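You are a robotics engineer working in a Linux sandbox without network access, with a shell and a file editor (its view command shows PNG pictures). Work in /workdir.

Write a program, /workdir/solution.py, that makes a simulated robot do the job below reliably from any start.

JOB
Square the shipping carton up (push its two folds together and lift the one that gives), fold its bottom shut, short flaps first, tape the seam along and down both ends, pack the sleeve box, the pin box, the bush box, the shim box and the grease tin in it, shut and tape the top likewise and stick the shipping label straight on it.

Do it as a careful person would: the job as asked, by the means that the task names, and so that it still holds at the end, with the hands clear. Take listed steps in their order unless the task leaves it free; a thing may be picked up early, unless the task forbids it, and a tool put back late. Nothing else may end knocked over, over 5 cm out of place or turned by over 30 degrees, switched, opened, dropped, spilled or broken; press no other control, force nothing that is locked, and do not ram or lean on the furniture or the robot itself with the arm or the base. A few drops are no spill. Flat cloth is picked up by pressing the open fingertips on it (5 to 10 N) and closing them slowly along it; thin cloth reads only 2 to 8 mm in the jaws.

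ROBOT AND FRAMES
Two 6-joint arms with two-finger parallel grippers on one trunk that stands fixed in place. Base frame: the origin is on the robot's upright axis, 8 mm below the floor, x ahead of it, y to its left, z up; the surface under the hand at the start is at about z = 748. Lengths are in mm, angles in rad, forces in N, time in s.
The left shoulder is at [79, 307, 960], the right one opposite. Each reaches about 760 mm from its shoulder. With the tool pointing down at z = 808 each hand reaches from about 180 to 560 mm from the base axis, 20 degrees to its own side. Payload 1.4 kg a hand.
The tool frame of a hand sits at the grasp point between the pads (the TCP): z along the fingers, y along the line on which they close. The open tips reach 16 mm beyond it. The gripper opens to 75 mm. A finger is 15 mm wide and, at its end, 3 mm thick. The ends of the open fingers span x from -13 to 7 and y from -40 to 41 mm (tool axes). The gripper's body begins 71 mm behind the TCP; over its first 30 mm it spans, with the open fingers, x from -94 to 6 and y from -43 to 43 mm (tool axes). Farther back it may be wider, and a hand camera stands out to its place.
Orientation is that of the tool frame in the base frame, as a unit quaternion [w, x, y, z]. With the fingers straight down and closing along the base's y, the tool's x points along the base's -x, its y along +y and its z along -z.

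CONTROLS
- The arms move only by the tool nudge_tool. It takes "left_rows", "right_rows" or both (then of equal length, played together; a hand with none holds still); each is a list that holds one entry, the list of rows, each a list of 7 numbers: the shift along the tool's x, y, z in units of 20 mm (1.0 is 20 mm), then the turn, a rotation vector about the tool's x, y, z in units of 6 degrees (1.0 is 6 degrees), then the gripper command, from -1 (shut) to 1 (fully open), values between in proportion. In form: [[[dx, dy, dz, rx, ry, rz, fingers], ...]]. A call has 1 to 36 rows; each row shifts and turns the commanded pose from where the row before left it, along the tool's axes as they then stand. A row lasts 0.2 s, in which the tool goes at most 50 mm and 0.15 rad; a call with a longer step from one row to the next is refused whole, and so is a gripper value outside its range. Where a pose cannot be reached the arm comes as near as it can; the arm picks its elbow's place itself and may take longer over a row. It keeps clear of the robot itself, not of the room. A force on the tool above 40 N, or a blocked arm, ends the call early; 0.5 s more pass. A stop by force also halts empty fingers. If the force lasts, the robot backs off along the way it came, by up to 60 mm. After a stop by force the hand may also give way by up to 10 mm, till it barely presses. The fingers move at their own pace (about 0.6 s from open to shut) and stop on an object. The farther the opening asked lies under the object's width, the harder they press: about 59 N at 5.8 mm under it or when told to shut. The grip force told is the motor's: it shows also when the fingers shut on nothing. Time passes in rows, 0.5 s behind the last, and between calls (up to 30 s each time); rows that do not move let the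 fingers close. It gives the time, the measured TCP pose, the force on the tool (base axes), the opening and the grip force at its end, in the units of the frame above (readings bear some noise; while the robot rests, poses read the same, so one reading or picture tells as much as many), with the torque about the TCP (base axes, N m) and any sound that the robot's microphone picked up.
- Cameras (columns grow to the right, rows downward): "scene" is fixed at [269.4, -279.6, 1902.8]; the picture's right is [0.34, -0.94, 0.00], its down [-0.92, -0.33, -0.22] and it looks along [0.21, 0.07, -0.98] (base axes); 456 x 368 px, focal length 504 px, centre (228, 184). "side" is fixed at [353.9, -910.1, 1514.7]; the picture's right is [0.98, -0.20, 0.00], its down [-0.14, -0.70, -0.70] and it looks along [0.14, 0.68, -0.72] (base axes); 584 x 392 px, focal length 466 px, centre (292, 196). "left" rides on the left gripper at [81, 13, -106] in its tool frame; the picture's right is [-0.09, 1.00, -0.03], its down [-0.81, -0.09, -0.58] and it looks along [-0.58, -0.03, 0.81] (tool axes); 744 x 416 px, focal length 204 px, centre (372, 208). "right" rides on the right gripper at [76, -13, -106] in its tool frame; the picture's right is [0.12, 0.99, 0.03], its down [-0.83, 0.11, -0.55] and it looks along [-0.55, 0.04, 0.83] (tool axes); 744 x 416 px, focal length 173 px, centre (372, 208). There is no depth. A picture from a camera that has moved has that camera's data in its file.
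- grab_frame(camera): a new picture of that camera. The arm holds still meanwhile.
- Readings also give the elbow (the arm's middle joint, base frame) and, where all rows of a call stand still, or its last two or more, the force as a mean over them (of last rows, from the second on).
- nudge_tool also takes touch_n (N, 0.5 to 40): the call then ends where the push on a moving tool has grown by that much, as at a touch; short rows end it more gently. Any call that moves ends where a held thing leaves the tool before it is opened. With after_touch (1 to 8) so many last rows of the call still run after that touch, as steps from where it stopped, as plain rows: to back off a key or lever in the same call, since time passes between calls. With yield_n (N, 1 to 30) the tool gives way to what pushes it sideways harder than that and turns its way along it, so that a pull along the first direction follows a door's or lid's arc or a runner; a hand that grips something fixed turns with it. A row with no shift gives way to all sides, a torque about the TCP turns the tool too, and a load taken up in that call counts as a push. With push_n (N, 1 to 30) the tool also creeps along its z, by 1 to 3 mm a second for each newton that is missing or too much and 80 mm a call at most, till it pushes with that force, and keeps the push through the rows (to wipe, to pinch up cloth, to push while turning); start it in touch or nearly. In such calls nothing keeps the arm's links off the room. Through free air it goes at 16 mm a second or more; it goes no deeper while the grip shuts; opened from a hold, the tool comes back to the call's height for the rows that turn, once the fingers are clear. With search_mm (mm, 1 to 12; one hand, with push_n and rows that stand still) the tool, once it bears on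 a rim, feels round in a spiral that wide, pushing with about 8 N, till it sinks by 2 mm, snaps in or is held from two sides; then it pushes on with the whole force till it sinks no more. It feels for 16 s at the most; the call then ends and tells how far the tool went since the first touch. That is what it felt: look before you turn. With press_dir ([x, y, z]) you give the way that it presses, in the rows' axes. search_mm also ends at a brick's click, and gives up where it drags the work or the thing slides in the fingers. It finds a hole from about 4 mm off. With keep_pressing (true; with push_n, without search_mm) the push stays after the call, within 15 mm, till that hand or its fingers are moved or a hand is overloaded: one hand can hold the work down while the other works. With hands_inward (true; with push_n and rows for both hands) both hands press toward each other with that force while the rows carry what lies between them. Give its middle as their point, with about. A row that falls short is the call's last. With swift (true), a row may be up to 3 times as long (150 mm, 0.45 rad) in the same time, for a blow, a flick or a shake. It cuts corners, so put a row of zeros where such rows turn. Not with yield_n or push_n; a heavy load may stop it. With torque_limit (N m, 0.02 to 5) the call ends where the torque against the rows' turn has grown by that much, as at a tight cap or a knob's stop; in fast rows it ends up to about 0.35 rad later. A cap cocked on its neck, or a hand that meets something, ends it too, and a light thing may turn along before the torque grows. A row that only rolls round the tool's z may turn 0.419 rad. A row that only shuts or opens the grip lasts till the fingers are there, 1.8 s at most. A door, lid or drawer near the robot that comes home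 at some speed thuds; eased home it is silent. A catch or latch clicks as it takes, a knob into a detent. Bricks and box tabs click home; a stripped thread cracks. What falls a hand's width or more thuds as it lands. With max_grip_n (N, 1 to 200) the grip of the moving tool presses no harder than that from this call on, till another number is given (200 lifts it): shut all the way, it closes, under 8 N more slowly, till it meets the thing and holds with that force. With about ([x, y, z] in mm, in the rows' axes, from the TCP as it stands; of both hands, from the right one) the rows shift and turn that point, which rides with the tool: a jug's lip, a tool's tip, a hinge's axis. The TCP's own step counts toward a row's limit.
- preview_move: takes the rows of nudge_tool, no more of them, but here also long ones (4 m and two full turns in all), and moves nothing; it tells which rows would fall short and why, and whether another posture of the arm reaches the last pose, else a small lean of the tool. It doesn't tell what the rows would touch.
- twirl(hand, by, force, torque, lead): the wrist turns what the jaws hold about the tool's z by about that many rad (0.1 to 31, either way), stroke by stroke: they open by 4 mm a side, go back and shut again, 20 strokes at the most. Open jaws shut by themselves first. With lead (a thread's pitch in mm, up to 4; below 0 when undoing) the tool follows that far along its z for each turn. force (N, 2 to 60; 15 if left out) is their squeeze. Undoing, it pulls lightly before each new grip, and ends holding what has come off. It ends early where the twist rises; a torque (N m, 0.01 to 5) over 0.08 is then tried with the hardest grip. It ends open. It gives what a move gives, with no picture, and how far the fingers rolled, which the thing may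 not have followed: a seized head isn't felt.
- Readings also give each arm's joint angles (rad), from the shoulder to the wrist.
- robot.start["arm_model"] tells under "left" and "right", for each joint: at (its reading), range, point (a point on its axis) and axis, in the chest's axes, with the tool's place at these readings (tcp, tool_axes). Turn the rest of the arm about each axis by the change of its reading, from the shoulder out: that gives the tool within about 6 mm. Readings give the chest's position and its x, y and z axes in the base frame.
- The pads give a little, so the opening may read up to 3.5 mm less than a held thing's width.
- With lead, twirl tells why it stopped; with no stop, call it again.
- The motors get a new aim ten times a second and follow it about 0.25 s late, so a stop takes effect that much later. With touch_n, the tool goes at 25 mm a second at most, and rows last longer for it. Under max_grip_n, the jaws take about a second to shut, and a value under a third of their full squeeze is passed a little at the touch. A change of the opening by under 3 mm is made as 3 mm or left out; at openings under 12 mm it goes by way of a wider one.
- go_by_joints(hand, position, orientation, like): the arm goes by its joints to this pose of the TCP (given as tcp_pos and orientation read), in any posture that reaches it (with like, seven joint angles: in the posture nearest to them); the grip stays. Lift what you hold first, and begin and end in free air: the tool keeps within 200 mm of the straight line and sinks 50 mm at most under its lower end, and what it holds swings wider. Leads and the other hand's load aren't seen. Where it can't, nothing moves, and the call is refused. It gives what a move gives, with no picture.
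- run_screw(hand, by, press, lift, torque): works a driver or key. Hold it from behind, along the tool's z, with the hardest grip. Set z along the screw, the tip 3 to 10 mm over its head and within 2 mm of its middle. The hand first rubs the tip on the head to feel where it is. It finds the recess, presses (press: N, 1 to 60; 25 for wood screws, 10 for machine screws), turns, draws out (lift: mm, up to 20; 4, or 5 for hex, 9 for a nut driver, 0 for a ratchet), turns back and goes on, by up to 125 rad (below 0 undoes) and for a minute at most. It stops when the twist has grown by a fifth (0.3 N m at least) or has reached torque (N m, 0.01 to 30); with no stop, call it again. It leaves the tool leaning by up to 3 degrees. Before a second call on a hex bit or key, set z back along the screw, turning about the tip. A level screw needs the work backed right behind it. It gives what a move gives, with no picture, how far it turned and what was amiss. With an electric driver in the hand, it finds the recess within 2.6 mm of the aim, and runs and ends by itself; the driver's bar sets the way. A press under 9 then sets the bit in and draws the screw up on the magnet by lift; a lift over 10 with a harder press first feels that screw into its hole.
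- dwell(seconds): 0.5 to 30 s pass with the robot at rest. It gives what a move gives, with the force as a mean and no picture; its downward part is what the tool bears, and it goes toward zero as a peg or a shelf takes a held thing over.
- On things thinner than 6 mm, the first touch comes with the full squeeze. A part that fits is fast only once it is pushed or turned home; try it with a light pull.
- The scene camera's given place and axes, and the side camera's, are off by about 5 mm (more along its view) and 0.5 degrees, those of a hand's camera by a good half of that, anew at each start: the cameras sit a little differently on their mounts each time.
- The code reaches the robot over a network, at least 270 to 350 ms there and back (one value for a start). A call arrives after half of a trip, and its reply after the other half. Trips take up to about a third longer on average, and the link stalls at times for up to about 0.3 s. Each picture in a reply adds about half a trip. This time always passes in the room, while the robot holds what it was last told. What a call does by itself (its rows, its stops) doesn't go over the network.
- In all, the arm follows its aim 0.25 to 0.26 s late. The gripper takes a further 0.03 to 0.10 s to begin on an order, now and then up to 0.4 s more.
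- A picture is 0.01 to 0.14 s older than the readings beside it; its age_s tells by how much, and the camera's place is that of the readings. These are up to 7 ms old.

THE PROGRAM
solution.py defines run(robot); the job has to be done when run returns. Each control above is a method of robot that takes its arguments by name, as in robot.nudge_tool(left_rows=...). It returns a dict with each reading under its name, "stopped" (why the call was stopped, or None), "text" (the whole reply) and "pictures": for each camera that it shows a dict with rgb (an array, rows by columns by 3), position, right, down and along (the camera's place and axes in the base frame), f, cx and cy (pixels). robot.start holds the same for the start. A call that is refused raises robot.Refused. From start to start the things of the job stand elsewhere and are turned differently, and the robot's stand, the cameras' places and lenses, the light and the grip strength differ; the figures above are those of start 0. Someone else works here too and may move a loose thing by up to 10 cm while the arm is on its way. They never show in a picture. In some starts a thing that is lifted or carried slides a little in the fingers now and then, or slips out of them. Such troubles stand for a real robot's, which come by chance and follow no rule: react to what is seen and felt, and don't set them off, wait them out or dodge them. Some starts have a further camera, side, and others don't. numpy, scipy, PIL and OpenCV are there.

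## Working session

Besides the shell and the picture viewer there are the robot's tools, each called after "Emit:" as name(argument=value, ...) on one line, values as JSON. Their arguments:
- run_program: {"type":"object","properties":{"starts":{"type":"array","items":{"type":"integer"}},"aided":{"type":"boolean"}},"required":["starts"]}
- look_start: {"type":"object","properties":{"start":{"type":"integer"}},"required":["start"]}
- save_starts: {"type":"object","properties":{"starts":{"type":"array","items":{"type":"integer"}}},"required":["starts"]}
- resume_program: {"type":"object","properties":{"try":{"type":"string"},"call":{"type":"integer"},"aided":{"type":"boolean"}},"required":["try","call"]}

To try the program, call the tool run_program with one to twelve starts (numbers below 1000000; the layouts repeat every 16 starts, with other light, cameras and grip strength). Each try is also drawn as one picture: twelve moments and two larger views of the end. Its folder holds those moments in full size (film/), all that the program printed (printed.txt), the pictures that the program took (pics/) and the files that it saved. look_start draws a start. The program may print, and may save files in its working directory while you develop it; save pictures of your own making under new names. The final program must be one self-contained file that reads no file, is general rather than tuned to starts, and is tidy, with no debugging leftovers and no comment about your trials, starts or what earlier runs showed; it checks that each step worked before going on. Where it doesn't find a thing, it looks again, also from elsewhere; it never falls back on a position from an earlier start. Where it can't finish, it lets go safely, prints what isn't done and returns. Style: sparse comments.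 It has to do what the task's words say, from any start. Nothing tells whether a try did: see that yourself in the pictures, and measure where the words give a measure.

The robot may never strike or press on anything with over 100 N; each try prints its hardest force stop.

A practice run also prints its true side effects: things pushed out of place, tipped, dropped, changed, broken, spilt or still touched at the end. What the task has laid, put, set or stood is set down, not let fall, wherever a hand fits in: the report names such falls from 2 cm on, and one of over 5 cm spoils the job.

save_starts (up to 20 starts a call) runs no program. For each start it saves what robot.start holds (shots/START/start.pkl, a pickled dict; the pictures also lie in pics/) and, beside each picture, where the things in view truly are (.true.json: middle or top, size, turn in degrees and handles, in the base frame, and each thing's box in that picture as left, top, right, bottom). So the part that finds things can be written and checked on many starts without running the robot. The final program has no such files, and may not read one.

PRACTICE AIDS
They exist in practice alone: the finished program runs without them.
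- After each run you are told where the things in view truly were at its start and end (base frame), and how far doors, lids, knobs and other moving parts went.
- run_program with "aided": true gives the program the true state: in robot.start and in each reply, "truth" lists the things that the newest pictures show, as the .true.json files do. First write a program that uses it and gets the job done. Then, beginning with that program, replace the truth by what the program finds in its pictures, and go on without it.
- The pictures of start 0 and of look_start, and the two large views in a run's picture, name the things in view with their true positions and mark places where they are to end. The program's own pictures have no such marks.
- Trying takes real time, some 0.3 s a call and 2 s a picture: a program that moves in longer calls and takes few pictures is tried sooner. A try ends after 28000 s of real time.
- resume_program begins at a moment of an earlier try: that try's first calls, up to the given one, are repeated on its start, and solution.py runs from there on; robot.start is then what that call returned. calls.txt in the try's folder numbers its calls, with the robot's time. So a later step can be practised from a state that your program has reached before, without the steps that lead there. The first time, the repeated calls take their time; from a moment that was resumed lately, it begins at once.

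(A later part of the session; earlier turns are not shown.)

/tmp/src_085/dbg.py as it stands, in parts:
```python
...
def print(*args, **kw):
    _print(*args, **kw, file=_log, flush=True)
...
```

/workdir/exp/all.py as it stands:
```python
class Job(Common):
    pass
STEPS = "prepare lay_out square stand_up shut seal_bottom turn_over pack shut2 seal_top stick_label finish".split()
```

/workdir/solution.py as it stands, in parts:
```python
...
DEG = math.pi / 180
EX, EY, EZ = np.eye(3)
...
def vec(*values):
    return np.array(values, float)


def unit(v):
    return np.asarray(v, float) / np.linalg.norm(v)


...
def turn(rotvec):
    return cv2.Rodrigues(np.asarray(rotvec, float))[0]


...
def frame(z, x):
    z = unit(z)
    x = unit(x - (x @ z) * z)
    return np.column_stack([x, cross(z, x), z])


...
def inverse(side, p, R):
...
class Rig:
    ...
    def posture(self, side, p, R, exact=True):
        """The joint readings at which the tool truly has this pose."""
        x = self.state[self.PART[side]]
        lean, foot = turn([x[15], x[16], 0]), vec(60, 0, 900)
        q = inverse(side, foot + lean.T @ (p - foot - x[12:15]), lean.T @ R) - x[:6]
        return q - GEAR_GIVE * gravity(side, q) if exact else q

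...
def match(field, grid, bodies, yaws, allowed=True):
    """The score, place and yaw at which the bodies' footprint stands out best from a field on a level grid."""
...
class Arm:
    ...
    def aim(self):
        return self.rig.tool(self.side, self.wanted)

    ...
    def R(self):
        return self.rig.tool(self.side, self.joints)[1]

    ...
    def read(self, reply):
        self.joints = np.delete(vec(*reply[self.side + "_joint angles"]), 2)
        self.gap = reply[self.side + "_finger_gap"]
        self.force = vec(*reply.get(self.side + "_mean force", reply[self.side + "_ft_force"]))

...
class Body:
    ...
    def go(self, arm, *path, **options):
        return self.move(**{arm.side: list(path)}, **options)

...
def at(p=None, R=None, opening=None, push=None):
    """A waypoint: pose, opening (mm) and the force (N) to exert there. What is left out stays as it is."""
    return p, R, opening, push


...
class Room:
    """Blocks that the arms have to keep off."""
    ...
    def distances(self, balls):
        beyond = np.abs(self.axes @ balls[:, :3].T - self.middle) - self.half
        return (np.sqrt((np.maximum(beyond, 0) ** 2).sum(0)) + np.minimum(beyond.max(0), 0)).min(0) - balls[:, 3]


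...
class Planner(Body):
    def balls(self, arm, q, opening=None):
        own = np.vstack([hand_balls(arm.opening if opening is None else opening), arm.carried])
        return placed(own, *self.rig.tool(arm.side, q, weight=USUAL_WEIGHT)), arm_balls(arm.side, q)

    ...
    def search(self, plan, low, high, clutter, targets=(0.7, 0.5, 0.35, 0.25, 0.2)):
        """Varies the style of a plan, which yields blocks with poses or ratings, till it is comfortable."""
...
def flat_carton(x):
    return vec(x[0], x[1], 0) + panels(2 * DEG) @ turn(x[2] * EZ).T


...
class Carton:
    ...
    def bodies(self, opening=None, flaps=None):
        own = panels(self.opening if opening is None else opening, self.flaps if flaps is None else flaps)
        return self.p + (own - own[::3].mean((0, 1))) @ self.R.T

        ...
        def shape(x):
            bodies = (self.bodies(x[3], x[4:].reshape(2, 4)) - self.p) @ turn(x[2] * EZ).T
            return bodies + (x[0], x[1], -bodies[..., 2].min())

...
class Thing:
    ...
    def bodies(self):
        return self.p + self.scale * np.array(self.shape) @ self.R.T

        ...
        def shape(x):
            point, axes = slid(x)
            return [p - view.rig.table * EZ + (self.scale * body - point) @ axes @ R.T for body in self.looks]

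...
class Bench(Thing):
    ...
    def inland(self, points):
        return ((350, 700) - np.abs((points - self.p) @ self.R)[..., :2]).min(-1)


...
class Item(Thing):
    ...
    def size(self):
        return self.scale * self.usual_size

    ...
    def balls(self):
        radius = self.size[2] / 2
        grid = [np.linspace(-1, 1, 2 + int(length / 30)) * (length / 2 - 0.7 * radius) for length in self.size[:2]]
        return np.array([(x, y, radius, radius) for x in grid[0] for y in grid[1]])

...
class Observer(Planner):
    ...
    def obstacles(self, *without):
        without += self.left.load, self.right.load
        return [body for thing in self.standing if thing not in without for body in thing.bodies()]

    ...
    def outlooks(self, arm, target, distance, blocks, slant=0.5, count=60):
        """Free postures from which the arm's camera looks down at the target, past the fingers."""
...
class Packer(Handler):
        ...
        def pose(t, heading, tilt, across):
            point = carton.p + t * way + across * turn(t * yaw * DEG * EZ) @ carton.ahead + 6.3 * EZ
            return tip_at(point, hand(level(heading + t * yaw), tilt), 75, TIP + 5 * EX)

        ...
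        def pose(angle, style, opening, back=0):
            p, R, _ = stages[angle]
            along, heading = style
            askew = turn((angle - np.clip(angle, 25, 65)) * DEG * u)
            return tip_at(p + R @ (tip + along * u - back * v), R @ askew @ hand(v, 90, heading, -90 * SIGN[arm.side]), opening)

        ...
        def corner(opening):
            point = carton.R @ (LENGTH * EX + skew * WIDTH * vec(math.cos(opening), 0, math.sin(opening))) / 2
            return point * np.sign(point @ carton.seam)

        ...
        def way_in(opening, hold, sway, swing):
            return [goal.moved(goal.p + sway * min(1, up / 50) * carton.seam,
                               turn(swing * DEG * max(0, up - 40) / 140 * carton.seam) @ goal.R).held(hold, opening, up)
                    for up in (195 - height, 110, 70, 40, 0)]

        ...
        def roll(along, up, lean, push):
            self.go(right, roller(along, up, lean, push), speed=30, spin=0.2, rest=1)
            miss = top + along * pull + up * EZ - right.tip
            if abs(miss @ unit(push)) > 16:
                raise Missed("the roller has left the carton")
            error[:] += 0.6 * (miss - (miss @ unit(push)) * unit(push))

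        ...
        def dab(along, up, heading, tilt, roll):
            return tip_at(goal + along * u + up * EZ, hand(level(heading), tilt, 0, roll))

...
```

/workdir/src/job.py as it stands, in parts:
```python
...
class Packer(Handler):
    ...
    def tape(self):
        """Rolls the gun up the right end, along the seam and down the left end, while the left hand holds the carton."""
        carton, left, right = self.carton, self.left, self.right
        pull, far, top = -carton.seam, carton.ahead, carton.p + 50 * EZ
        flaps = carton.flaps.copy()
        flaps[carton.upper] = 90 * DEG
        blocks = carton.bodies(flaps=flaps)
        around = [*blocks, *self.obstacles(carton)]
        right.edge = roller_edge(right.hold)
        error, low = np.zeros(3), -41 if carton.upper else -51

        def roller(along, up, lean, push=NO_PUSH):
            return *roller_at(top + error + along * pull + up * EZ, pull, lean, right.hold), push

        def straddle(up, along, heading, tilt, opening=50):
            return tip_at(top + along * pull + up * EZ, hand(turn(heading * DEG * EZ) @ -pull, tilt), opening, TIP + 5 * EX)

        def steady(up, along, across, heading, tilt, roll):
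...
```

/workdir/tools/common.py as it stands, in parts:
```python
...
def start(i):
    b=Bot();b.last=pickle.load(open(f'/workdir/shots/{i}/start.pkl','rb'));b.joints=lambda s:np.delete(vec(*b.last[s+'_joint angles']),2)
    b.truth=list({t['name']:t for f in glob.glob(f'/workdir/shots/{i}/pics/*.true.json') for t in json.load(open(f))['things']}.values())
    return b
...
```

```bash
cd /workdir && sed -n 1,395p solution.py
```

```text
"""Squares a flat carton up, folds and tapes its bottom, packs it, shuts and tapes its top and labels it.

The hand cameras calibrate the arms on the flat carton and find all things. Each step is a plan of poses with a free
style, which is searched for reach and clearance, and is checked by sight, feel or sound before the next begins.
"""
import contextlib
import copy
import functools
import math
import re

import cv2
import numpy as np
from scipy.spatial.distance import cdist
from scipy.spatial.transform import Rotation

DEG = math.pi / 180
EX, EY, EZ = np.eye(3)
SIGN = {"left": -1, "right": 1}
LIMITS = np.array([[-2.583, 3.019], [-1.535, 2.059], [0.035, 3.054],
                   [-1.535, 1.535], [0.035, 3.106], [-2.059, 2.059]])
UPPER, FORE, FORE_BEND, WRIST = 264.0, 252.24, 0.2401, 74.0
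HAND = np.array([44.0, 0.0, 166.3])
STIFFNESS = np.array([80.0, 80.0, 80.0, 10.0, 10.0, 10.0])
WRIST_DELAY = np.array([0, 0, 0, 0.6, 0.6, 0.6])
GEAR_GIVE = np.array([0.0008, 0.0012, 0.0006, 0.007, 0.009, 0.008])
USUAL_WEIGHT = np.array([0, 6.0, 5.0, 0.7, 0, 0])


class Failure(Exception):
    pass


class NoRoom(Failure):
    pass


class Missed(Failure):
    """A thing was not where it was thought to be, or has left the fingers."""


class Rehearsal(Exception):
    """Hands over the plan of a step in place of doing it."""


def vec(*values):
    return np.array(values, float)


def unit(v):
    return np.asarray(v, float) / np.linalg.norm(v)


def cross(a, b):
    return a[..., (1, 2, 0)] * b[..., (2, 0, 1)] - a[..., (2, 0, 1)] * b[..., (1, 2, 0)]


def wrap(angle, period=2 * math.pi):
    return (angle + period / 2) % period - period / 2


def turn(rotvec):
    return cv2.Rodrigues(np.asarray(rotvec, float))[0]


def turn_of(R):
    return Rotation.from_matrix(R).as_rotvec()


def frame(z, x):
    z = unit(z)
    x = unit(x - (x @ z) * z)
    return np.column_stack([x, cross(z, x), z])


def arm_points(side, q):
    s = SIGN[side]
    radial = vec(math.cos(q[0]), s * math.sin(q[0]), 0)
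    points = [vec(60, -300 * s, 960) + 20 * radial]
    for length, a in ((UPPER, q[1]), (FORE, q[1] + q[2] - FORE_BEND), (WRIST, q[1] + q[2] + q[3])):
        points.append(points[-1] + length * (math.sin(a) * radial + math.cos(a) * EZ))
    return points


def forward(side, q):
    s = SIGN[side]
    R = (turn(s * q[0] * EZ) @ turn((q[1] + q[2] + q[3]) * EY)
         @ turn(s * (q[4] - math.pi / 2) * EX) @ turn(s * q[5] * EZ))
    return arm_points(side, q)[-1] + R @ HAND, R


def inverse(side, p, R):
    s = SIGN[side]
    w = p - R @ HAND - (60, -300 * s, 960)
    heading = math.atan2(w[1], w[0])
    c, n = math.cos(heading), math.sin(heading)
    M = np.array([[c, n, 0], [-n, c, 0], [0, 0, 1]]) @ R
    pitch = math.atan2(M[0, 2], M[2, 2]) % (2 * math.pi)
    lean = -math.asin(max(-1, min(1, M[1, 2])))
    roll = math.atan2(M[1, 0], M[1, 1])
    r = math.hypot(w[0], w[1]) - 20 - WRIST * math.sin(pitch)
    h = w[2] - WRIST * math.cos(pitch)
    cosine = (r * r + h * h - UPPER ** 2 - FORE ** 2) / (2 * UPPER * FORE)
    bend = math.acos(max(-1, cosine)) if cosine < 1 else 3 * (1 - cosine)
    shoulder = math.atan2(r, h) - math.atan2(FORE * math.sin(bend), UPPER + FORE * math.cos(bend))
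    elbow = bend + FORE_BEND
    return vec(s * heading, shoulder, elbow, pitch - shoulder - elbow, math.pi / 2 + s * lean, s * roll)


def margin(q):
    """How far (rad) the joints stay from their ends, from the stretched arm and from a wrist on the first axis."""
    out = UPPER * math.sin(q[1]) + FORE * math.sin(q[1] + q[2] - FORE_BEND) + WRIST * math.sin(q[1] + q[2] + q[3])
    return min((q - LIMITS[:, 0]).min(), (LIMITS[:, 1] - q).min(), q[2] - FORE_BEND - 0.25, (out - 40) / 100)


def jacobian(side, q):
    """Shift (mm) and turn of the tool for each joint's turn."""
    s = SIGN[side]
    p, R = forward(side, q)
    shoulder, elbow, wrist, hand = arm_points(side, q)
    across = vec(-s * math.sin(q[0]), math.cos(q[0]), 0)
    axes = np.array([s * EZ, across, across, across, s * cross(across, hand - wrist) / WRIST, s * R[:, 2]])
    origins = np.array([(60, -300 * s, 960), shoulder, elbow, wrist, hand, hand])
    return np.vstack([cross(axes, p - origins).T, axes.T])


def gravity(side, q):
    """Torque (N m) of the arm's own weight at each joint."""
    shoulder, elbow, wrist, hand = arm_points(side, q)
    p, R = forward(side, q)
    arms = np.array([(shoulder + elbow) / 2, (elbow + wrist) / 2, hand, p + R @ vec(-35, 0, -95)]) - p
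    wrenches = np.c_[np.zeros((4, 2)), -np.ones(4), -arms[:, 1], arms[:, 0], np.zeros(4)]
    carried = np.arange(6) < vec(2, 3, 4, 6)[:, None]
    return vec(12.2, 8.3, 7.5, 6.9) @ (wrenches @ jacobian(side, q) * carried) / 1000


VIEW_SLACK = [0.8] * 3 + [0.004] * 3
CORNERS = np.array([[i, j, k] for i in (0, 1) for j in (0, 1) for k in (0, 1)], float)
FINGER_CORNERS = np.array([(7, 3, 14), (-3, 0, 14), (-50, 0, -38), (-50, 0, -70), (7, 0, -70), (0, 30, -58)])
BROWN, TABLE, ROOM, PALE, DARK, YELLOW, ORANGE, RED, BLUE = (1 << k for k in range(9))


def block(origin, a, b, c):
    return origin + CORNERS @ np.array([a, b, c])


def camera_pose(picture):
    U, _, V = np.linalg.svd(np.array([picture["right"], picture["down"], picture["along"]]).T)
    return vec(*picture["position"]), U @ V


def cluster(values, centre, radii=(0.18, 0.12, 0.08, 0.06)):
    for radius in radii:
        near = values[np.abs(values - centre) < radius]
        if len(near) > 100:
            centre = complex(np.median(near.real), np.median(near.imag))
    return centre


class Rig:
    """Estimates of the joints' offsets, the seats and tints of the cameras, and the table's height."""

    PART = {"left": slice(0, 17), "right": slice(17, 34)}

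    def __init__(self, start):
        self.mount, self.tints = {}, dict.fromkeys(self.PART, (0.01 - 0.06j, 0.2 - 0.34j, -0.24 - 0.23j))
        for side in SIGN:
            p, R = forward(side, np.delete(start[side + "_joint angles"], 2))
            eye, axes = camera_pose(start["pictures"][side])
            self.mount[side] = R.T @ (eye - p), R.T @ axes
        arm = [0.02, 0.03, 0.04, 0.06, 0.03, 0.035, 3, 3, 4, 0.005, 0.005, 0.005, 4, 3, 3, 0.005, 0.006]
        trunk = np.zeros((5, 35))
        trunk[:, 12:17] = trunk[:, 29:34] = np.diag([12, 5, 5, 0.01, 0.025])
        self.state = np.r_[np.zeros(34), 740.0]
        self.weight = np.linalg.inv(np.diag(vec(*arm, *arm, 8) ** 2) + trunk.T @ trunk)

    @property
    def table(self):
        return self.state[-1]

    def tool(self, side, q, state=None, weight=None):
        """Where the tool truly is at these joint readings."""
        x = (self.state if state is None else state)[self.PART[side]]
        p, R = forward(side, q + x[:6] + GEAR_GIVE * (gravity(side, q) if weight is None else weight))
        lean, foot = turn([x[15], x[16], 0]), vec(60, 0, 900)
        return foot + x[12:15] + lean @ (p - foot), lean @ R

    def forearm(self, side, q):
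        x = self.state[self.PART[side]]
        lean, foot = turn([x[15], x[16], 0]), vec(60, 0, 900)
        return placed(arm_balls(side, q + x[:6])[7:-1], foot + x[12:15] - lean @ foot, lean)

    def posture(self, side, p, R, exact=True):
        """The joint readings at which the tool truly has this pose."""
        x = self.state[self.PART[side]]
        lean, foot = turn([x[15], x[16], 0]), vec(60, 0, 900)
        q = inverse(side, foot + lean.T @ (p - foot - x[12:15]), lean.T @ R) - x[:6]
        return q - GEAR_GIVE * gravity(side, q) if exact else q

    def learn_tints(self, views):
        tint, light = np.array([v.tint for v in views]), np.array([v.light for v in views])
        white, card, table = self.tints[views[0].name]
        self.tints[views[0].name] = (cluster(tint[light > np.percentile(light, 96)], white),
                                     cluster(tint[(light > 40) & (tint.real > 0.08)], card),
                                     cluster(tint[(light > 50) & (tint.real < -0.1) & (tint.imag < -0.08)], table))

    def eye(self, view, state):
        x = state[self.PART[view.name]]
        p, R = self.tool(view.name, view.joints, state, view.weight)
        seat, axes = self.mount[view.name]
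        return p + R @ (seat + x[6:9]), R @ turn(x[9:12]) @ axes


class View:
    """A picture from a hand's camera."""

    def __init__(self, rig, name, picture, opening):
        self.rig, self.name, self.opening = rig, name, opening
        self.f, self.centre = picture["f"], vec(picture["cx"] - 0.5, picture["cy"] - 0.5)
        self.rgb = cv2.GaussianBlur(np.asarray(picture["rgb"], np.float32), (0, 0), 0.7)
        red, green, blue = np.moveaxis(np.log(self.rgb + 6), 2, 0)
        self.tint, self.light = red - green + 1j * (blue - green), self.rgb.mean(2)
        (seat, axes), (eye, sight) = rig.mount[name], camera_pose(picture)
        R = sight @ axes.T
        self.joints = inverse(name, eye - R @ seat, R)
        self.weight = gravity(name, self.joints)
        self.p, self.R = rig.eye(self, rig.state)

    def past_hand(self):
        p, R = self.rig.tool(self.name, self.joints)
        free, finger = np.ones(self.light.shape, np.uint8), FINGER_CORNERS + self.opening / 2 * EY
        for part in (finger, finger * (1, -1, 1), block(vec(-97, -43, -95), 100 * EX, 86 * EY, 28 * EZ)):
            cv2.fillConvexPoly(free, cv2.convexHull(np.rint(self.project(p + part @ R.T)).astype(np.int32)), 0)
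        return free

    def colours(self):
        """The colours that each pixel may have, as bits."""
        white, card, table = self.rig.tints[self.name]
        step, tint = abs(card - white), self.tint - white
        hue, strength, lit = np.angle(tint, deg=True), np.abs(tint) / step, self.light > 22
        green = (np.abs(self.tint - table) < 0.36 * step) & lit
        usual = np.median(self.light[green] if green.mean() > 0.02 else self.light)
        shaded = np.minimum(np.abs(tint - 1.15 * (card - white) - 0.7 * (table - white)), np.abs(tint - 1.55 * (card - white)))
        brown = (np.abs(self.tint - card) < 0.5 * step) | (shaded < 0.4 * step) & (self.light < 0.8 * usual)
        tests = [brown & lit, green, (tint.real < -0.33 * step) & lit | green,
                 (strength < 0.42) & (self.light > usual), (strength < 0.8) & (self.light < 0.75 * usual) & ~green,
                 (np.abs(hue + 84) < 19) & (strength > 1.55), (np.abs(hue + 44) < 25) & (strength > 1.7),
                 (np.abs(hue + 1) < 32) & (strength > 1.2) & ~brown, (np.abs(hue - 135) < 27) & (strength > 1)]
        return sum(test.astype(np.uint16) << k for k, test in enumerate(tests)) * self.past_hand()

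    def colours_at(self, pixels):
        index = np.clip(np.rint(pixels), 0, np.array(self.light.shape[::-1]) - 1).astype(int)
        return self.colours[index[..., 1], index[..., 0]] * self.shows(pixels, 0)

    def project(self, points):
        d = (points - self.p) @ self.R
        return d[..., :2] / np.maximum(d[..., 2:], 5) * self.f + self.centre

    def shows(self, pixels, border=2):
        return ((pixels >= border) & (pixels < np.array(self.rgb.shape[1::-1]) - 1 - border)).all(-1)

    def sample(self, pixels):
        pixels = pixels.astype(np.float32)
        return cv2.remap(self.rgb, pixels[..., 0], pixels[..., 1], cv2.INTER_LINEAR, borderMode=cv2.BORDER_CONSTANT)


def level_grid(centre, reach, cell):
    steps = np.arange(-(reach // cell), reach // cell + 1) * cell
    return centre + steps[None, :, None] * EX + steps[:, None, None] * EY


def evidence(views, points, inside, outside, doubt=1):
    """From 1 where the views show these points in one kind of colour, to -1 for the other."""
    colours = np.array([view.colours_at(view.project(points)) for view in views])
    pro = (colours & inside > 0).sum(0)
    contra = doubt * ((colours & outside > 0) & (colours & inside == 0)).sum(0)
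    return ((pro - contra) / (pro + contra + 0.3)).astype(np.float32)


def match(field, grid, bodies, yaws, allowed=True):
    """The score, place and yaw at which the bodies' footprint stands out best from a field on a level grid."""
    cell = grid[0, 1, 0] - grid[0, 0, 0]
    half = int(max(np.linalg.norm(body[:, :2], axis=1).max() for body in bodies) / cell) + 5
    results = []
    for yaw in yaws:
        inner = np.zeros((2 * half + 1,) * 2, np.uint8)
        for body in bodies:
            cv2.fillConvexPoly(inner, cv2.convexHull(np.rint((body @ turn(yaw * EZ).T)[:, :2] / cell + half).astype(np.int32)), 1)
        ring = cv2.dilate(inner, np.ones((7, 7), np.uint8)) - inner
        scores = cv2.filter2D(field, -1, (2 * inner / inner.sum() - ring / ring.sum()) / 3, borderType=cv2.BORDER_CONSTANT)
        best = np.unravel_index(np.where(allowed, scores, -1).argmax(), scores.shape)
        results.append((scores[best], *grid[best][:2], yaw))
    return max(results)


def outline(view, bodies, spacing=5):
    """Points on the common outline of convex bodies: two corners, the share between them and the normal."""
    found, hulls, first = [], [], 0
    for body in bodies:
        pixels = view.project(body)
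        depth = (body - view.p) @ view.R[:, 2]
        a = cv2.convexHull(pixels.astype(np.float32), returnPoints=False)[:, 0]
        b = np.roll(a, -1)
        length = np.linalg.norm(pixels[b] - pixels[a], axis=1) + 1e-9
        normals = (pixels[b] - pixels[a])[:, ::-1] * (1, -1) / length[:, None]
        hulls.append((normals, (normals * pixels[a]).sum(1)))
        for i, j, count, normal in zip(a, b, np.minimum(length / spacing + 0.5, 40).astype(int), normals):
            if min(depth[i], depth[j]) > 5:
                found += [(first + i, first + j, (k + 0.5) / count, *normal) for k in range(count)]
        first += len(body)
    found = np.array(found).reshape(-1, 5)
    pixels = view.project(between(np.vstack(bodies), found)) + vec(0.05, 5)[:, None, None] * found[:, 3:]
    keep = view.shows(pixels[0], 3)
    for normals, distances in hulls:
        keep &= (pixels @ normals.T - distances).max(2).min(0) > 0
    return found[keep]


def between(corners, marks):
    a, b = corners[..., marks[:, 0].astype(int), :], corners[..., marks[:, 1].astype(int), :]
    return a + marks[:, 2:3] * (b - a)


def find_edges(view, pixels, normals, reach, rim):
    """How far along each normal the nearest fitting edge lies, and whether there is one."""
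    steps = np.arange(-math.ceil(reach) - 3, math.ceil(reach) + 3.1, 0.5)
    lines = pixels[:, None] + steps[:, None] * normals[:, None]
    colours, kinds = view.sample(lines), view.colours_at(lines)
    inner, outer = colours[:, :-12], colours[:, 12:]
    slope = ((colours[:, 4:-8] - colours[:, 8:-4]) * (inner - outer)).sum(2)
    slope /= np.linalg.norm(inner - outer, axis=2) + 1
    peak = (kinds[:, 1:-13] & rim[0] > 0) & (kinds[:, 13:-1] & rim[1] > 0) & (kinds[:, 13:-1] & rim[0] == 0)
    peak &= (slope[:, 1:-1] >= slope[:, :-2]) & (slope[:, 1:-1] > slope[:, 2:])
    best = (peak * slope[:, 1:-1] / (1 + (steps[7:-7] / reach) ** 2)).argmax(1)
    rows = np.arange(len(pixels))
    before, top, after = (slope[rows, best + k] for k in range(3))
    return steps[best + 7] + 0.25 * (before - after) / np.minimum(before - 2 * top + after, -1e-3), peak[rows, best]


def fit(views, shape, guess, spread, rim, reaches, learn=False):
    """Fits the parameters of a shape, and with learn the rig's, to its outline; gives them and the share seen."""
    rig, guess = views[0].rig, np.asarray(guess, float)
    size, fixed = len(guess), len(rig.state)
    start = np.r_[rig.state, guess, np.zeros(6 * len(views))]
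    prior = np.diag(np.r_[np.full(fixed, 1e-3), spread, VIEW_SLACK * len(views)] ** -2.0)
    if learn:
        prior[:fixed, :fixed] = rig.weight
    x, own = start.copy(), slice(fixed, fixed + size)
    for reach in reaches:
        table = x[fixed - 1] * EZ
        bodies = [body + table for body in shape(x[own])]
        corners = np.vstack(bodies)
        motion = np.array([0 * corners + EZ] + [(np.vstack(shape(x[own] + d)) + table - corners) / 1e-4
                                                for d in 1e-4 * np.eye(size)])
        systems, seen, expected = [], 0, 1
        for k, view in enumerate(views):
            free = fixed + size + 6 * k + np.arange(6)
            part = np.arange(fixed)[rig.PART[view.name] if learn else slice(0)]
            p, R = rig.eye(view, x)
            nudged = [rig.eye(view, x[:fixed] + 1e-5 * (np.arange(fixed) == i)) for i in part]
            twists = np.reshape([np.r_[p2 - p, (R2 @ R.T)[(2, 0, 1), (1, 2, 0)]] for p2, R2 in nudged], (-1, 6)) / 1e-5
            view.p, view.R = p + x[free[:3]], turn(x[free[3:]]) @ R
            marks = outline(view, bodies)
            if not len(marks):
                continue
            pixels = view.project(between(corners, marks))
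            sides = view.colours_at(pixels + vec(-3, 3)[:, None, None] * marks[:, 3:])
            expected += 0.2 * len(marks) + 0.8 * (sides & (rim[0] | rim[1]) > 0).all(0).sum()
            miss, found = find_edges(view, pixels, marks[:, 3:], reach, rim)
            marks, miss = marks[found], miss[found]
            seen += np.sum(np.abs(miss) < 1.2)
            arm = between(corners, marks) - view.p
            d = arm @ view.R
            pull = np.c_[marks[:, 3:], -(marks[:, 3:] * d[:, :2]).sum(1) / d[:, 2]] * view.f / d[:, 2:] @ view.R.T
            by_eye = -np.c_[pull, np.cross(arm, pull)]
            J = np.c_[by_eye @ twists.T, (between(motion, marks) * pull).sum(2).T, by_eye]
            systems.append((np.r_[part, fixed - 1:fixed + size, free], J, miss))
        step = np.zeros(len(x))
        for scale in (reach, reach / 2, reach / 4, reach / 5):
            H, g = prior.copy(), prior @ (start - x)
            for index, J, miss in systems:
                weight = 1 / (1 + ((miss - J @ step[index]) / scale) ** 2) / max(0.7, reach / 5) ** 2
                H[np.ix_(index, index)] += J.T * weight @ J
                g[index] += J.T @ (weight * miss)
            step = np.linalg.solve(H, g)
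        x += step
    if learn:
        rig.state, rig.weight = x[:fixed], np.linalg.inv(np.linalg.inv(H)[:fixed, :fixed])
    for view in views:
        view.p, view.R = rig.eye(view, rig.state)
    return x[own], seen / expected


TIP = vec(2, 0, 15.5)
```

```bash
cd /workdir && cp solution.py /tmp/before.py && cat > /tmp/wrap.py <<'E'
import glob,io,tokenize,re
LIM=120
def split(line):
    """break at the last comma / for / if inside brackets at the lowest depth, aligned under the opening bracket"""
    stack=[];cands=[];q=None
    for i,c in enumerate(line):
        if q:
            if c==q:q=None
            continue
        if c in '"\'':q=c
        elif c in '([{':stack.append(i)
        elif c in ')]}':
            if stack: stack.pop()
            else: return cands and pick(line,cands)
        base=stack[-1]+1 if stack else None
        if c==',' and line[i+1:i+2]==' ': cands.append((len(stack),i+1,base))
        elif c==' ' and stack and re.match(r' for ',line[i:]): cands.append((len(stack)-.5,i,base))
    return pick(line,cands)
def pick(line,cands):
    ind=len(line)-len(line.lstrip())
    ok=[]
    for d,i,b in cands:
        if b is None:
            if not CONT: continue
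            b=ind
        rest=line[i:].lstrip()
        if re.search(r' for [^()\[\]]*$',line[:i]) and ' in ' not in line[:i].rsplit(' for ',1)[1]: continue
        if i<=LIM and b+len(rest)<=LIM and len(rest)>8: ok.append((d,-i,line[:i]+'\n'+' '*b+rest))
    return min(ok)[2] if ok else None
for f in 'base vision motion plan things sight handle job main'.split():
    p=f'/workdir/src/{f}.py';src=open(p).read();lines=src.split('\n')
    depth=0;inside=set()
    for t in tokenize.generate_tokens(io.StringIO(src).readline):
        if t.type==tokenize.OP: depth+=(t.string in '([{')-(t.string in ')]}')
        if t.type==tokenize.NL and depth: inside.add(t.start[0])
    for k,l in enumerate(lines):
        if len(l)>LIM and not re.search(r'\b(note|tell|snap)\(',l):
            CONT=k in inside
            new=None if l.lstrip().startswith('"""') else split(l)
            if new: lines[k]=new
            else: print('LEFT',f,k+1,len(l),l.strip())
    open(p,'w').write('\n'.join(lines))
E
python3 /tmp/wrap.py; ./build.py final; python3 - <<'E'
import ast
print(ast.dump(ast.parse(open('/tmp/before.py').read()))==ast.dump(ast.parse(open('/workdir/solution.py').read())))
E
diff /tmp/before.py solution.py | grep '^>' | cut -c3-130 | head -150
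```

```text
LEFT vision 153 130 cv2.fillConvexPoly(inner, cv2.convexHull(np.rint((body @ turn(yaw * EZ).T)[:, :2] / cell + half).astype(np.int32)), 1)
LEFT things 242 121 self.name, self.usual_size, self.hue, self.weight, self.round = name, vec(*size), hue, weight, size[0] == size[1]
LEFT things 275 132 return (self.size[2] - 6 - abs(lean) / 5) * EZ + offset * (self.size[0] - self.size[1]) / 3.3 * ahead - R @ vec(-1, 0, 8), R
LEFT sight 123 125 return (Room(self.obstacles(thing)).distances(balls).reshape(grid.shape[:2]) > 0) & (self.bench.inland(grid) > 0)
LEFT job 310 121 """Folds two opposite flaps at once, so that the pushes on the carton cancel. The right hand's faces this way."""
LEFT job 477 121 """Rolls the gun up the right end, along the seam and down the left end, while the left hand holds the carton."""
True
        shaded = np.minimum(np.abs(tint - 1.15 * (card - white) - 0.7 * (table - white)),
                            np.abs(tint - 1.55 * (card - white)))
        scores = cv2.filter2D(field, -1, (2 * inner / inner.sum() - ring / ring.sum()) / 3,
                              borderType=cv2.BORDER_CONSTANT)
                arm.read(self.robot.go_by_joints(hand=arm.side, position=p.tolist(),
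                                                 like=np.insert(arm.command, 2, 0).tolist(),
            goal = {side: [old if new is None else new
                           for old, new in zip(here[side], at(*path[min(k, len(path) - 1)]))]
    return frame(EZ,
                 ahead) @ turn(-tilt * DEG * EY) @ turn(lean * DEG * EX) @ turn(math.pi * EY) @ turn(roll * DEG * EZ)
FINGER = np.vstack([np.linspace((5.5, 1.5, 14, 1.5), (2, 5.5, -20, 5.5), 7),
                    np.linspace((-1.5, 1.5, 14, 1.5), (-28, 5.5, -20, 5.5), 8),
                    np.linspace((-13, 5, -15, 5), (-22, 9, -40, 9), 3),
                    np.linspace((0, 7, -30, 7), (-8, 16, -58, 16), 3),
                    np.linspace((-36, 7, -30, 7), (-45, 16, -58, 16), 3),
                    [(-28, 16, -58, 16), (-62, 10, -54, 10), (-82, 10, -62, 10)]])
                  np.linspace((-44, 0, -105, 31), (-44, 0, -185, 33), 4),
                  np.linspace((0, 0, -127, 13), (70, 0, -127, 13), 5)])
    points = np.vstack([shoulder + shares * (elbow - shoulder), bow + shares * (wrist - bow),
                        (wrist + motor) / 2, motor,
    return min(STAND.distance(hand) - 3, STAND.distance(links[7:-1]) - 28,
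               ball_distance(hand, links[[0, 1, 2, 3, 4, -1]]) + 8)
                worst = min(worst, margin(q + strain) / 0.15, self_distance(hand, links) / 20,
                            4.3 - 4 * np.abs(strain).max() / MOST_STRAIN)
                                               for part in self.balls(self.arms[side], self.rig.posture(side, p, R),
                                                                      opening)])
            lift = EZ * chance.uniform(1 - wild, 1) - R[:, 2] * chance.uniform(0, wild) + chance.normal(0,
                                                                                                        0.4 * wild, 3)
        x, seen = fit([view], shape, (0, 0, 0), (6, 6, self.play), (self.colour, self.ground | ROOM | PALE),
                      (25, 18, 12, 7, 4, 3))
        self.p, self.R, self.scale = vec(x[0], x[1], views[0].rig.table), turn(x[2] * EZ) @ self.R, np.clip(x[3],
                                                                                                            0.91, 1.09)
                       [(*point, 18)
                        for point in cylinder(35, 7, 38, (19, 40)).reshape(10, 4, 3)[:, :2].reshape(-1, 3)],
            q = self.rig.posture(arm.side, target - distance * chance.uniform(0.85, 1.2) * sight - R @ seat, R,
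                                 exact=False)
            choices = len(views) < 2 and not arm.load and self.outlooks(arm, target, distance, self.obstacles(),
                                                                        count=15)
            choices = np.array(self.outlooks(arm, flat_carton(flat).mean((0, 1)) + rig.table * EZ, 330, blocks,
                                             0.6, 150))
            guesses.append((guess.seek(views, centre, reach, allowed, yaws),
                            guess.track(views, 0.04 * (thing in self.items)), guess))
                    step = p + step[0] @ R.T, {side: (p + R @ pose[0], R @ pose[1], *pose[2:])
                                               for side, pose in step[1].items()}
        path = [carton.p + t * way + (body - carton.p) @ turn(t * yaw * DEG * EZ).T for t in (0.3, 0.6, 1)
                for body in carton.bodies()]
                yield blocks, {"left": pin(*style[:3]),
                               "right": shifted(scoop(angle, *style[3:]), 16 * u * (angle == first))}
        style = self.arrange(plan, (12 if flat else -20, 30, -25, -36, 34, -30, -20),
                             (30, 36 + first / 3, 10, -20, 50, 20, 20),
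            self.go(left, at(push=NO_PUSH), at(left.aim[0] + 16 * EZ), shifted(pose, -15 * inward),
                    shifted(pose, -8 * inward), speed=40)
            return tip_at(p + R @ (tip + along * u - back * v),
                          R @ askew @ hand(v, 90, heading, -90 * SIGN[arm.side]), opening)
            for angle, opening, back in ((0, 40, 31), (90, 40, 30), (65, 0, 0), (52, 0, 0), (32, 0, 0), (25, 0, 0),
                                         (0, 40, 0)):
            self.go(arm, at(push=1.7 * EZ), *[pose(a, style, 0) for a in (32, 37, 42, 47, 52)], speed=70,
                    spin=0.3, rest=1)
        self.both([hands(-1, style, 0, force) for force in range(squeeze, -1, -1)] + [hands(-1, style, 25, 0)],
                  speed=40)
        out, (first,
              last) = unit(corner(carton.opening)), np.linalg.norm([corner(carton.opening), corner(90 * DEG)], axis=1)
            self.move(**{side: [poses(side, max(a, first[side]), 0, f * min(1, max(a, first[side]) / 12))
                                for a in steps]
            for blocks, angle, off in ((rest, goal, 0), (whole, start, 20), (rest, 0.6 * goal - 15, 20), (rest, 30, 0),
                                       (rest, 55, 0)):
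        return self.crease(-self.carton.ahead, 90, 5.2, 58, (0, 10, 48, 50, -35, 10, -30),
                           (40, 55, 65, 130, 10, 65, 50), aid)
        for _ in attempts(lambda: abs(self.carton.opening / DEG - 90) < 4 or self.carton.upper,
                          "the carton does not stay square"):
        self.go(right, *[pose for pose in way_in(right.opening, right.hold,
                                                 *style)[2::-1] if pose[0][2] > right.aim[0][2] - 5], speed=100)
            return tip_at(top + along * pull + up * EZ, hand(turn(heading * DEG * EZ) @ -pull, tilt), opening,
                          TIP + 5 * EX)
        style = self.arrange(plan, (15, -20, 35, -40, 30, -70, 35, -40), (65, 20, 62, 50, 50, 0, 68, 40),
                             "tape the seam")
        self.go(right, roller(-126, 0, -3, 4 * pull), roller(-122, 20, 0, 2 * pull), roller(-80, 20, 5),
                speed=25, rest=1)
            self.go(right, at(push=NO_PUSH), at(right.aim[0] + 12 * EZ), dab(along, 12, *style[3:]),
                    dab(along, 0, *style[3:]),
        self.go(left, *[pinch(back, up, 0, *style[:3]) for back, up in ((0, 15), (5, 35), (15, 70), (20, 110))],
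                speed=40, rest=1)
        left.carried = placed(np.c_[np.linspace((0, 20, -12), (0, 85, -45), 3), np.full(3, 38)], TIP,
                              left.aim[1].T @ label.R)
        self.spot += self.site(carton.placed(*self.spot, self.rig.table, 180), Packer.turn_for_tape, (-25, -55, -6),
                               (25, 10, 6), 0.25)
            for _ in attempts(lambda: not self.right.load and np.abs(gun.solid() - home.solid()).max() < 40,
                              "it slips"):
```

```bash
cd /workdir && cat > /tmp/e.py <<'E'
import re
def sub(f,a,b):
    p=f'/workdir/src/{f}.py';s=open(p).read()
    pat=r'\s+'.join(map(re.escape,a.split()))
    assert len(re.findall(pat,s))==1,(f,a,len(re.findall(pat,s)))
    open(p,'w').write(re.sub(pat,lambda m:b,s))
sub('vision','cv2.fillConvexPoly(inner, cv2.convexHull(np.rint((body @ turn(yaw * EZ).T)[:, :2] / cell + half).astype(np.int32)), 1)',
'''corners = np.rint((body @ turn(yaw * EZ).T)[:, :2] / cell + half)
            cv2.fillConvexPoly(inner, cv2.convexHull(corners.astype(np.int32)), 1)''')
sub('things','self.name, self.usual_size, self.hue, self.weight, self.round = name, vec(*size), hue, weight, size[0] == size[1]',
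'''self.name, self.usual_size, self.hue, self.weight = name, vec(*size), hue, weight
        self.round = size[0] == size[1]''')
sub('things','return (self.size[2] - 6 - abs(lean) / 5) * EZ + offset * (self.size[0] - self.size[1]) / 3.3 * ahead - R @ vec(-1, 0, 8), R',
'''point = (self.size[2] - 6 - abs(lean) / 5) * EZ + offset * (self.size[0] - self.size[1]) / 3.3 * ahead
        return point - R @ vec(-1, 0, 8), R''')
sub('sight','return (Room(self.obstacles(thing)).distances(balls).reshape(grid.shape[:2]) > 0) & (self.bench.inland(grid) > 0)',
'''free = Room(self.obstacles(thing)).distances(balls).reshape(grid.shape[:2]) > 0
            return free & (self.bench.inland(grid) > 0)''')
sub('job','"""Folds two opposite flaps at once, so that the pushes on the carton cancel. The right hand\'s faces this way."""',
'"""Folds two opposite flaps at once, so that the pushes cancel. The right hand\'s flap faces this way."""')
sub('job','"""Rolls the gun up the right end, along the seam and down the left end, while the left hand holds the carton."""',
'"""Rolls the gun up the right end, along the seam and down the left end; the left hand holds the carton."""')
sub('motion','return frame(EZ, ahead) @ turn(-tilt * DEG * EY) @ turn(lean * DEG * EX) @ turn(math.pi * EY) @ turn(roll * DEG * EZ)',
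'''slanted = frame(EZ, ahead) @ turn(-tilt * DEG * EY) @ turn(lean * DEG * EX)
    return slanted @ turn(math.pi * EY) @ turn(roll * DEG * EZ)''')
sub('motion','''with contextlib.suppress(self.robot.Refused): arm.read(self.robot.go_by_joints(hand=arm.side, position=p.tolist(), like=np.insert(arm.command, 2, 0).tolist(), orientation=np.roll(Rotation.from_matrix(R).as_quat(), 1).tolist()))''',
'''quaternion = np.roll(Rotation.from_matrix(R).as_quat(), 1)
            with contextlib.suppress(self.robot.Refused):
                arm.read(self.robot.go_by_joints(hand=arm.side, position=p.tolist(), orientation=quaternion.tolist(),
                                                 like=np.insert(arm.command, 2, 0).tolist()))''')
sub('plan','(wrist + motor) / 2, motor, (wrist + hand) / 2,','(wrist + motor) / 2, motor, (wrist + hand) / 2,')
sub('plan','''return np.vstack([np.zeros((0, 4))] + [part for p, R, opening, *_ in poses for part in self.balls(self.arms[side], self.rig.posture(side, p, R), opening)])''',
'''parts = [part for p, R, opening, *_ in poses
                 for part in self.balls(self.arms[side], self.rig.posture(side, p, R), opening)]
        return np.vstack([np.zeros((0, 4)), *parts])''')
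sub('plan','lift = EZ * chance.uniform(1 - wild, 1) - R[:, 2] * chance.uniform(0, wild) + chance.normal(0, 0.4 * wild, 3) q = inverse(side, p + 90 * lift, R)',
'''lift = EZ * chance.uniform(1 - wild, 1) - R[:, 2] * chance.uniform(0, wild)
            q = inverse(side, p + 90 * (lift + chance.normal(0, 0.4 * wild, 3)), R)''')
sub('things','self.p, self.R, self.scale = vec(x[0], x[1], views[0].rig.table), turn(x[2] * EZ) @ self.R, np.clip(x[3], 0.91, 1.09)',
'''self.p, self.R = vec(x[0], x[1], views[0].rig.table), turn(x[2] * EZ) @ self.R
        self.scale = np.clip(x[3], 0.91, 1.09)''')
sub('sight','q = self.rig.posture(arm.side, target - distance * chance.uniform(0.85, 1.2) * sight - R @ seat, R, exact=False)',
'''eye = target - distance * chance.uniform(0.85, 1.2) * sight
            q = self.rig.posture(arm.side, eye - R @ seat, R, exact=False)''')
sub('sight','choices = len(views) < 2 and not arm.load and self.outlooks(arm, target, distance, self.obstacles(), count=15)',
'''wanted = len(views) < 2 and not arm.load
            choices = wanted and self.outlooks(arm, target, distance, self.obstacles(), count=15)''')
sub('sight','for arm in (self.right, self.left): choices = np.array(self.outlooks(arm, flat_carton(flat).mean((0, 1)) + rig.table * EZ, 330, blocks, 0.6, 150))',
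'''middle = flat_carton(flat).mean((0, 1)) + rig.table * EZ
        for arm in (self.right, self.left):
            choices = np.array(self.outlooks(arm, middle, 330, blocks, 0.6, 150))''')
sub('job','(30, 36 + first / 3, 10, -20, 50, 20, 20), "square the carton"','(30, 36 + first / 3, 10, -20, 50, 20, 20), "square the carton"')
sub('job','(32, 37, 42, 47, 52)], speed=70, spin=0.3, rest=1)','(32, 37, 42, 47, 52)],\n                    speed=70, spin=0.3, rest=1)')
sub('job','out, (first, last) = unit(corner(carton.opening)), np.linalg.norm([corner(carton.opening), corner(90 * DEG)], axis=1)',
'''out = unit(corner(carton.opening))
        first, last = np.linalg.norm([corner(carton.opening), corner(90 * DEG)], axis=1)''')
sub('job','self.go(right, *[pose for pose in way_in(right.opening, right.hold, *style)[2::-1] if pose[0][2] > right.aim[0][2] - 5], speed=100)',
'''way_out = way_in(right.opening, right.hold, *style)[2::-1]
        self.go(right, *[pose for pose in way_out if pose[0][2] > right.aim[0][2] - 5], speed=100)''')
sub('job','dab(along, 0, *style[3:]), at(push=-8 * EZ)','dab(along, 0, *style[3:]), at(push=-8 * EZ)')
sub('job','Packer.turn_for_tape, (-25, -55, -6), (25, 10, 6), 0.25)','Packer.turn_for_tape,\n                               (-25, -55, -6), (25, 10, 6), 0.25)')
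sub('job','.T for t in (0.3, 0.6, 1) for body in carton.bodies()]','.T\n                for t in (0.3, 0.6, 1) for body in carton.bodies()]')
E
python3 /tmp/e.py && ./build.py final && python3 tools/lint.py; grep -n -E 'truth|open\(|pickle|note|snap\(|tell' solution.py | cut -c1-130; export OMP_NUM_THREADS=1; (timeout 300 ./dry.py 0 & timeout 300 ./dry.py 13; wait) | cut -c1-260; grep -E '^(0|13) ' /tmp/dryall.txt | cut -c1-260; sed -n '/^    def tape/,/^    def take_gun/p' solution.py | sed -n '28,80p'
```

```text
once []
undefined set()
2233 lines; >125: 0 max 120
['# It turns under the fingertips only while it slides.']
685:        """A function that tells how far a posture stays from the blocks, the stand and the other arm."""
1018:        """Takes the likeliest place within reach of a point, and tells how well it matches."""
1027:        """Refines the place by the outline, and tells which share of that is seen."""
0 GR SL PI TA SL squ squ sta fol3 fol mov TA tap TA mov mov sta pac2 pac2 PI pac6 GR pac5 BU pac4 SH fol fol hol3 mov6 tap cannottape gunright-2.47 TA TA sti 462c 1237s cpu63
13 PI BU site[111.6  -1.4 -21.7]0.52 sli squ squ sta fol4 fol mov TA tap TA site[ 19.4 -63.    3.1]0.67 mov SH mov sta4 pac2 pac2 PI pac6 GR pac4 BU pac4 SH fol fol hol3 mov6 tap cannottape gunright-0.69 TA TA sti 449c 1220s cpu68
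0 GR SL PI TA SL squ squ sta fol3 fol mov TA tap TA mov mov sta pac2 pac2 PI pac6 GR pac5 BU pac4 SH fol fol hol3 mov6 tap cannottape gunright-2.47 TA TA sti 462c 1237s cpu64
13 PI BU site[111.6  -1.4 -21.7]0.52 sli squ squ sta fol4 fol mov TA tap TA site[ 19.4 -63.    3.1]0.67 mov SH mov sta4 pac2 pac2 PI pac6 GR pac4 BU pac4 SH fol fol hol3 mov6 tap cannottape gunright-0.69 TA TA sti 449c 1220s cpu68
            yield blocks, {"left": straddle(62, *style[:3], 70)}
            yield blocks, {"right": roller(20, 14, 28), "left": shifted(steady(25, *style[3:]), 25 * far)}

        def roll(along, up, lean, push):
            self.go(right, roller(along, up, lean, push), speed=30, spin=0.2, rest=1)
            miss = top + along * pull + up * EZ - right.tip
            if abs(miss @ unit(push)) > 16:
                raise Missed("the roller has left the carton")
            error[:] += 0.6 * (miss - (miss @ unit(push)) * unit(push))

        style = self.arrange(plan, (15, -20, 35, -40, 30, -70, 35, -40), (65, 20, 62, 50, 50, 0, 68, 40),
                             "tape the seam")
        self.travel(left, *straddle(62, *style[:3], 70))
        self.settle(left)
        self.go(left, straddle(36, *style[:3], 70), (*straddle(0, *style[:3]), -16 * EZ), speed=25, rest=1)
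        self.travel(right, *roller(-150, low, -3)[:3], around)
        self.check_hold(right)
        self.heard, right.edge = [], roller_edge(right.hold)
        for attempt in attempts(lambda: self.heard, "the tape does not stick", 3):
            self.go(right, at(push=NO_PUSH), at(right.aim[0] - 8 * attempt * pull), roller(-134, low, -3), speed=30)
            self.settle(right)
            self.go(right, roller(-126, low, -3), at(push=(5 + attempt) * pull), speed=20, rest=2)
            roll(-126, -10 + 3 * attempt, -3, (5 + attempt) * pull)
        self.go(right, roller(-126, 0, -3, 4 * pull), roller(-122, 20, 0, 2 * pull), roller(-80, 20, 5),
                speed=25, rest=1)
        self.settle(right, within=3)
        self.go(right, roller(-80, 12, 5), at(push=-6 * EZ), speed=20, rest=1)
        error += (right.tip - top - error - 10 * EZ) * EZ
        roll(-80, 12, 5, -6 * EZ)
        roll(-45, 12, 10, -6 * EZ)
        self.go(left, at(push=NO_PUSH), shifted(straddle(30, *style[:3]), 20 * pull))
        self.travel(left, *shifted(steady(25, *style[3:]), 25 * far), around)
        for along, lean in ((0, 22), (50, 38), (88, 52)):
            roll(along, 12, lean, -6 * EZ)
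        self.go(left, steady(15, *style[3:]), steady(0, *style[3:]), at(push=-22 * EZ), speed=40)
        for along, force in ((105, 5), (112, 4), (119, 3), (126, 2)):
            self.go(right, roller(along, 12, 55, -force * EZ), speed=20, spin=0.2, rest=1)
            if right.tip[2] < top[2]:
                break
        error *= 0
        self.go(right, roller(134, -12, 55), speed=25, rest=1)
        self.settle(right, within=3)
        self.go(left, (*steady(0, *style[3:]), -22 * EZ), speed=40)
        self.go(right, roller(126, -12, 55), speed=25)
        roll(126, -12, 55, -5 * pull)
        roll(126, -32, 55, -5 * pull)
        roll(126, low - 6, 55, -5 * pull)
        self.go(right, roller(135, low - 6, 45), roller(170, low, 20), roller(240, low, 10), speed=60, spin=0.3, rest=1)
        self.go(left, at(push=NO_PUSH), steady(40, *style[3:]))
        right.edge, left.idle = FINGER_EDGE, True
        if 11 * "rip" + "snap" not in "".join(self.heard) or self.heard[-1] != "snap":
            raise Missed("the tape has not run out whole")
        carton.flaps = flaps
```

```bash
cd /workdir && cp src/job.py /tmp/job_keep.py && sed -i 's/error, low = np.zeros(3), -41 if carton.upper else -51/error, low = np.zeros(3), float(os.environ["LOW"])/' src/job.py && export OMP_NUM_THREADS=1 && for LOW in -41 -55; do export LOW; (for s in 100:69 100:80 100:84 99:78 98:51 98:61; do timeout 200 ./dry.py $s:shut2 --to=seal_top -v | grep '^tape the' | sed "s/^/$LOW $s /" | cut -c1-170; done > /tmp/low$LOW.txt) & done; wait; cp /tmp/job_keep.py src/job.py; cat /tmp/low-41.txt /tmp/low-55.txt; grep -h -E '^  (on|\(-126|\(126, -[45])' runs/100_start8[02]/log.txt | sed -E 's/ in \[.*tilt [0-9]+//' | cut -c1-90
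```

```text
-41 100:69 tape the seam [ 65.   -1.4  38.8  21.8  42.5 -39.2  68.  -40. ] 0.9 
-41 100:80 tape the seam [ 40.4   1.9  46.5  15.2  36.1 -45.9  65.1 -28.3] 0.9 
-41 100:84 tape the seam [ 24.4  20.   48.3  50.   48.8 -36.9  62.  -40. ] 1.0 
-41 99:78 tape the seam [ 60.   -2.8  39.7  14.1  37.7 -43.4  68.  -40. ] 0.9 
-41 98:51 tape the seam [ 48.6  -4.9  58.4  41.   48.9 -45.4  66.9   2.5] 0.53 0.53 0r J3 | 0.92 1r J3 | 0.93 2 arms
-41 98:61 tape the seam [ 30.1  16.4  47.6  50.   42.3 -38.9  63.3 -40. ] 0.92 
-55 100:69 tape the seam [ 65.   -1.4  38.8  21.8  42.5 -39.2  68.  -40. ] 0.9 
-55 100:80 tape the seam [ 40.4   1.9  46.5  15.2  36.1 -45.9  65.1 -28.3] 0.9 
-55 100:84 tape the seam [ 24.4  20.   48.3  50.   48.8 -36.9  62.  -40. ] 1.0 
-55 99:78 tape the seam [ 61.4  -0.1  44.5  34.5  38.7 -44.8  67.8  -8.8] 0.4 0.10 3 cmd | 0.41 0r stand | 0.94 1 cmd
-55 98:51 tape the seam [ 60.6  19.5  57.8  50.   30.2 -41.6  61.6 -24.1] 0.44 0.44 0r J3 | 0.84 8l J3 | 0.87 0r strain
-55 98:61 tape the seam [ 65.   13.7  36.3  50.   36.2 -41.6  68.  -39.3] 0.57 0.28 3 cmd | 0.57 0r stand | 0.99 1 cmd
  on [-121.7  -51.6    0.8]  []
  (-126, -10) [-120.6  -10.8    0.4]  ['heard: rip']
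  (126, -57) [120.  -54.9  -0.4]  ['heard: rip']
  on [-120.4  -42.    -1. ]  ['heard: rip']
  (-126, -10) [-119.2  -12.9   -2. ]  ['heard: rip']
  (126, -47) [122.  -46.1  -0.3]  ['heard: rip']
  on [-119.4  -51.4    0. ]  ['heard: rip']
  (-126, -10) [-119.5   -9.5   -0.8]  ['heard: rip']
  (126, -57) [119.6 -55.2   0.3]  ['heard: rip']
  on [-118.9  -42.4   -1. ]  ['heard: rip']
  (-126, -10) [-119.1  -16.5   -1.3]  ['heard: rip']
  (126, -47) [118.9 -45.6   0.4]  ['heard: rip']
```

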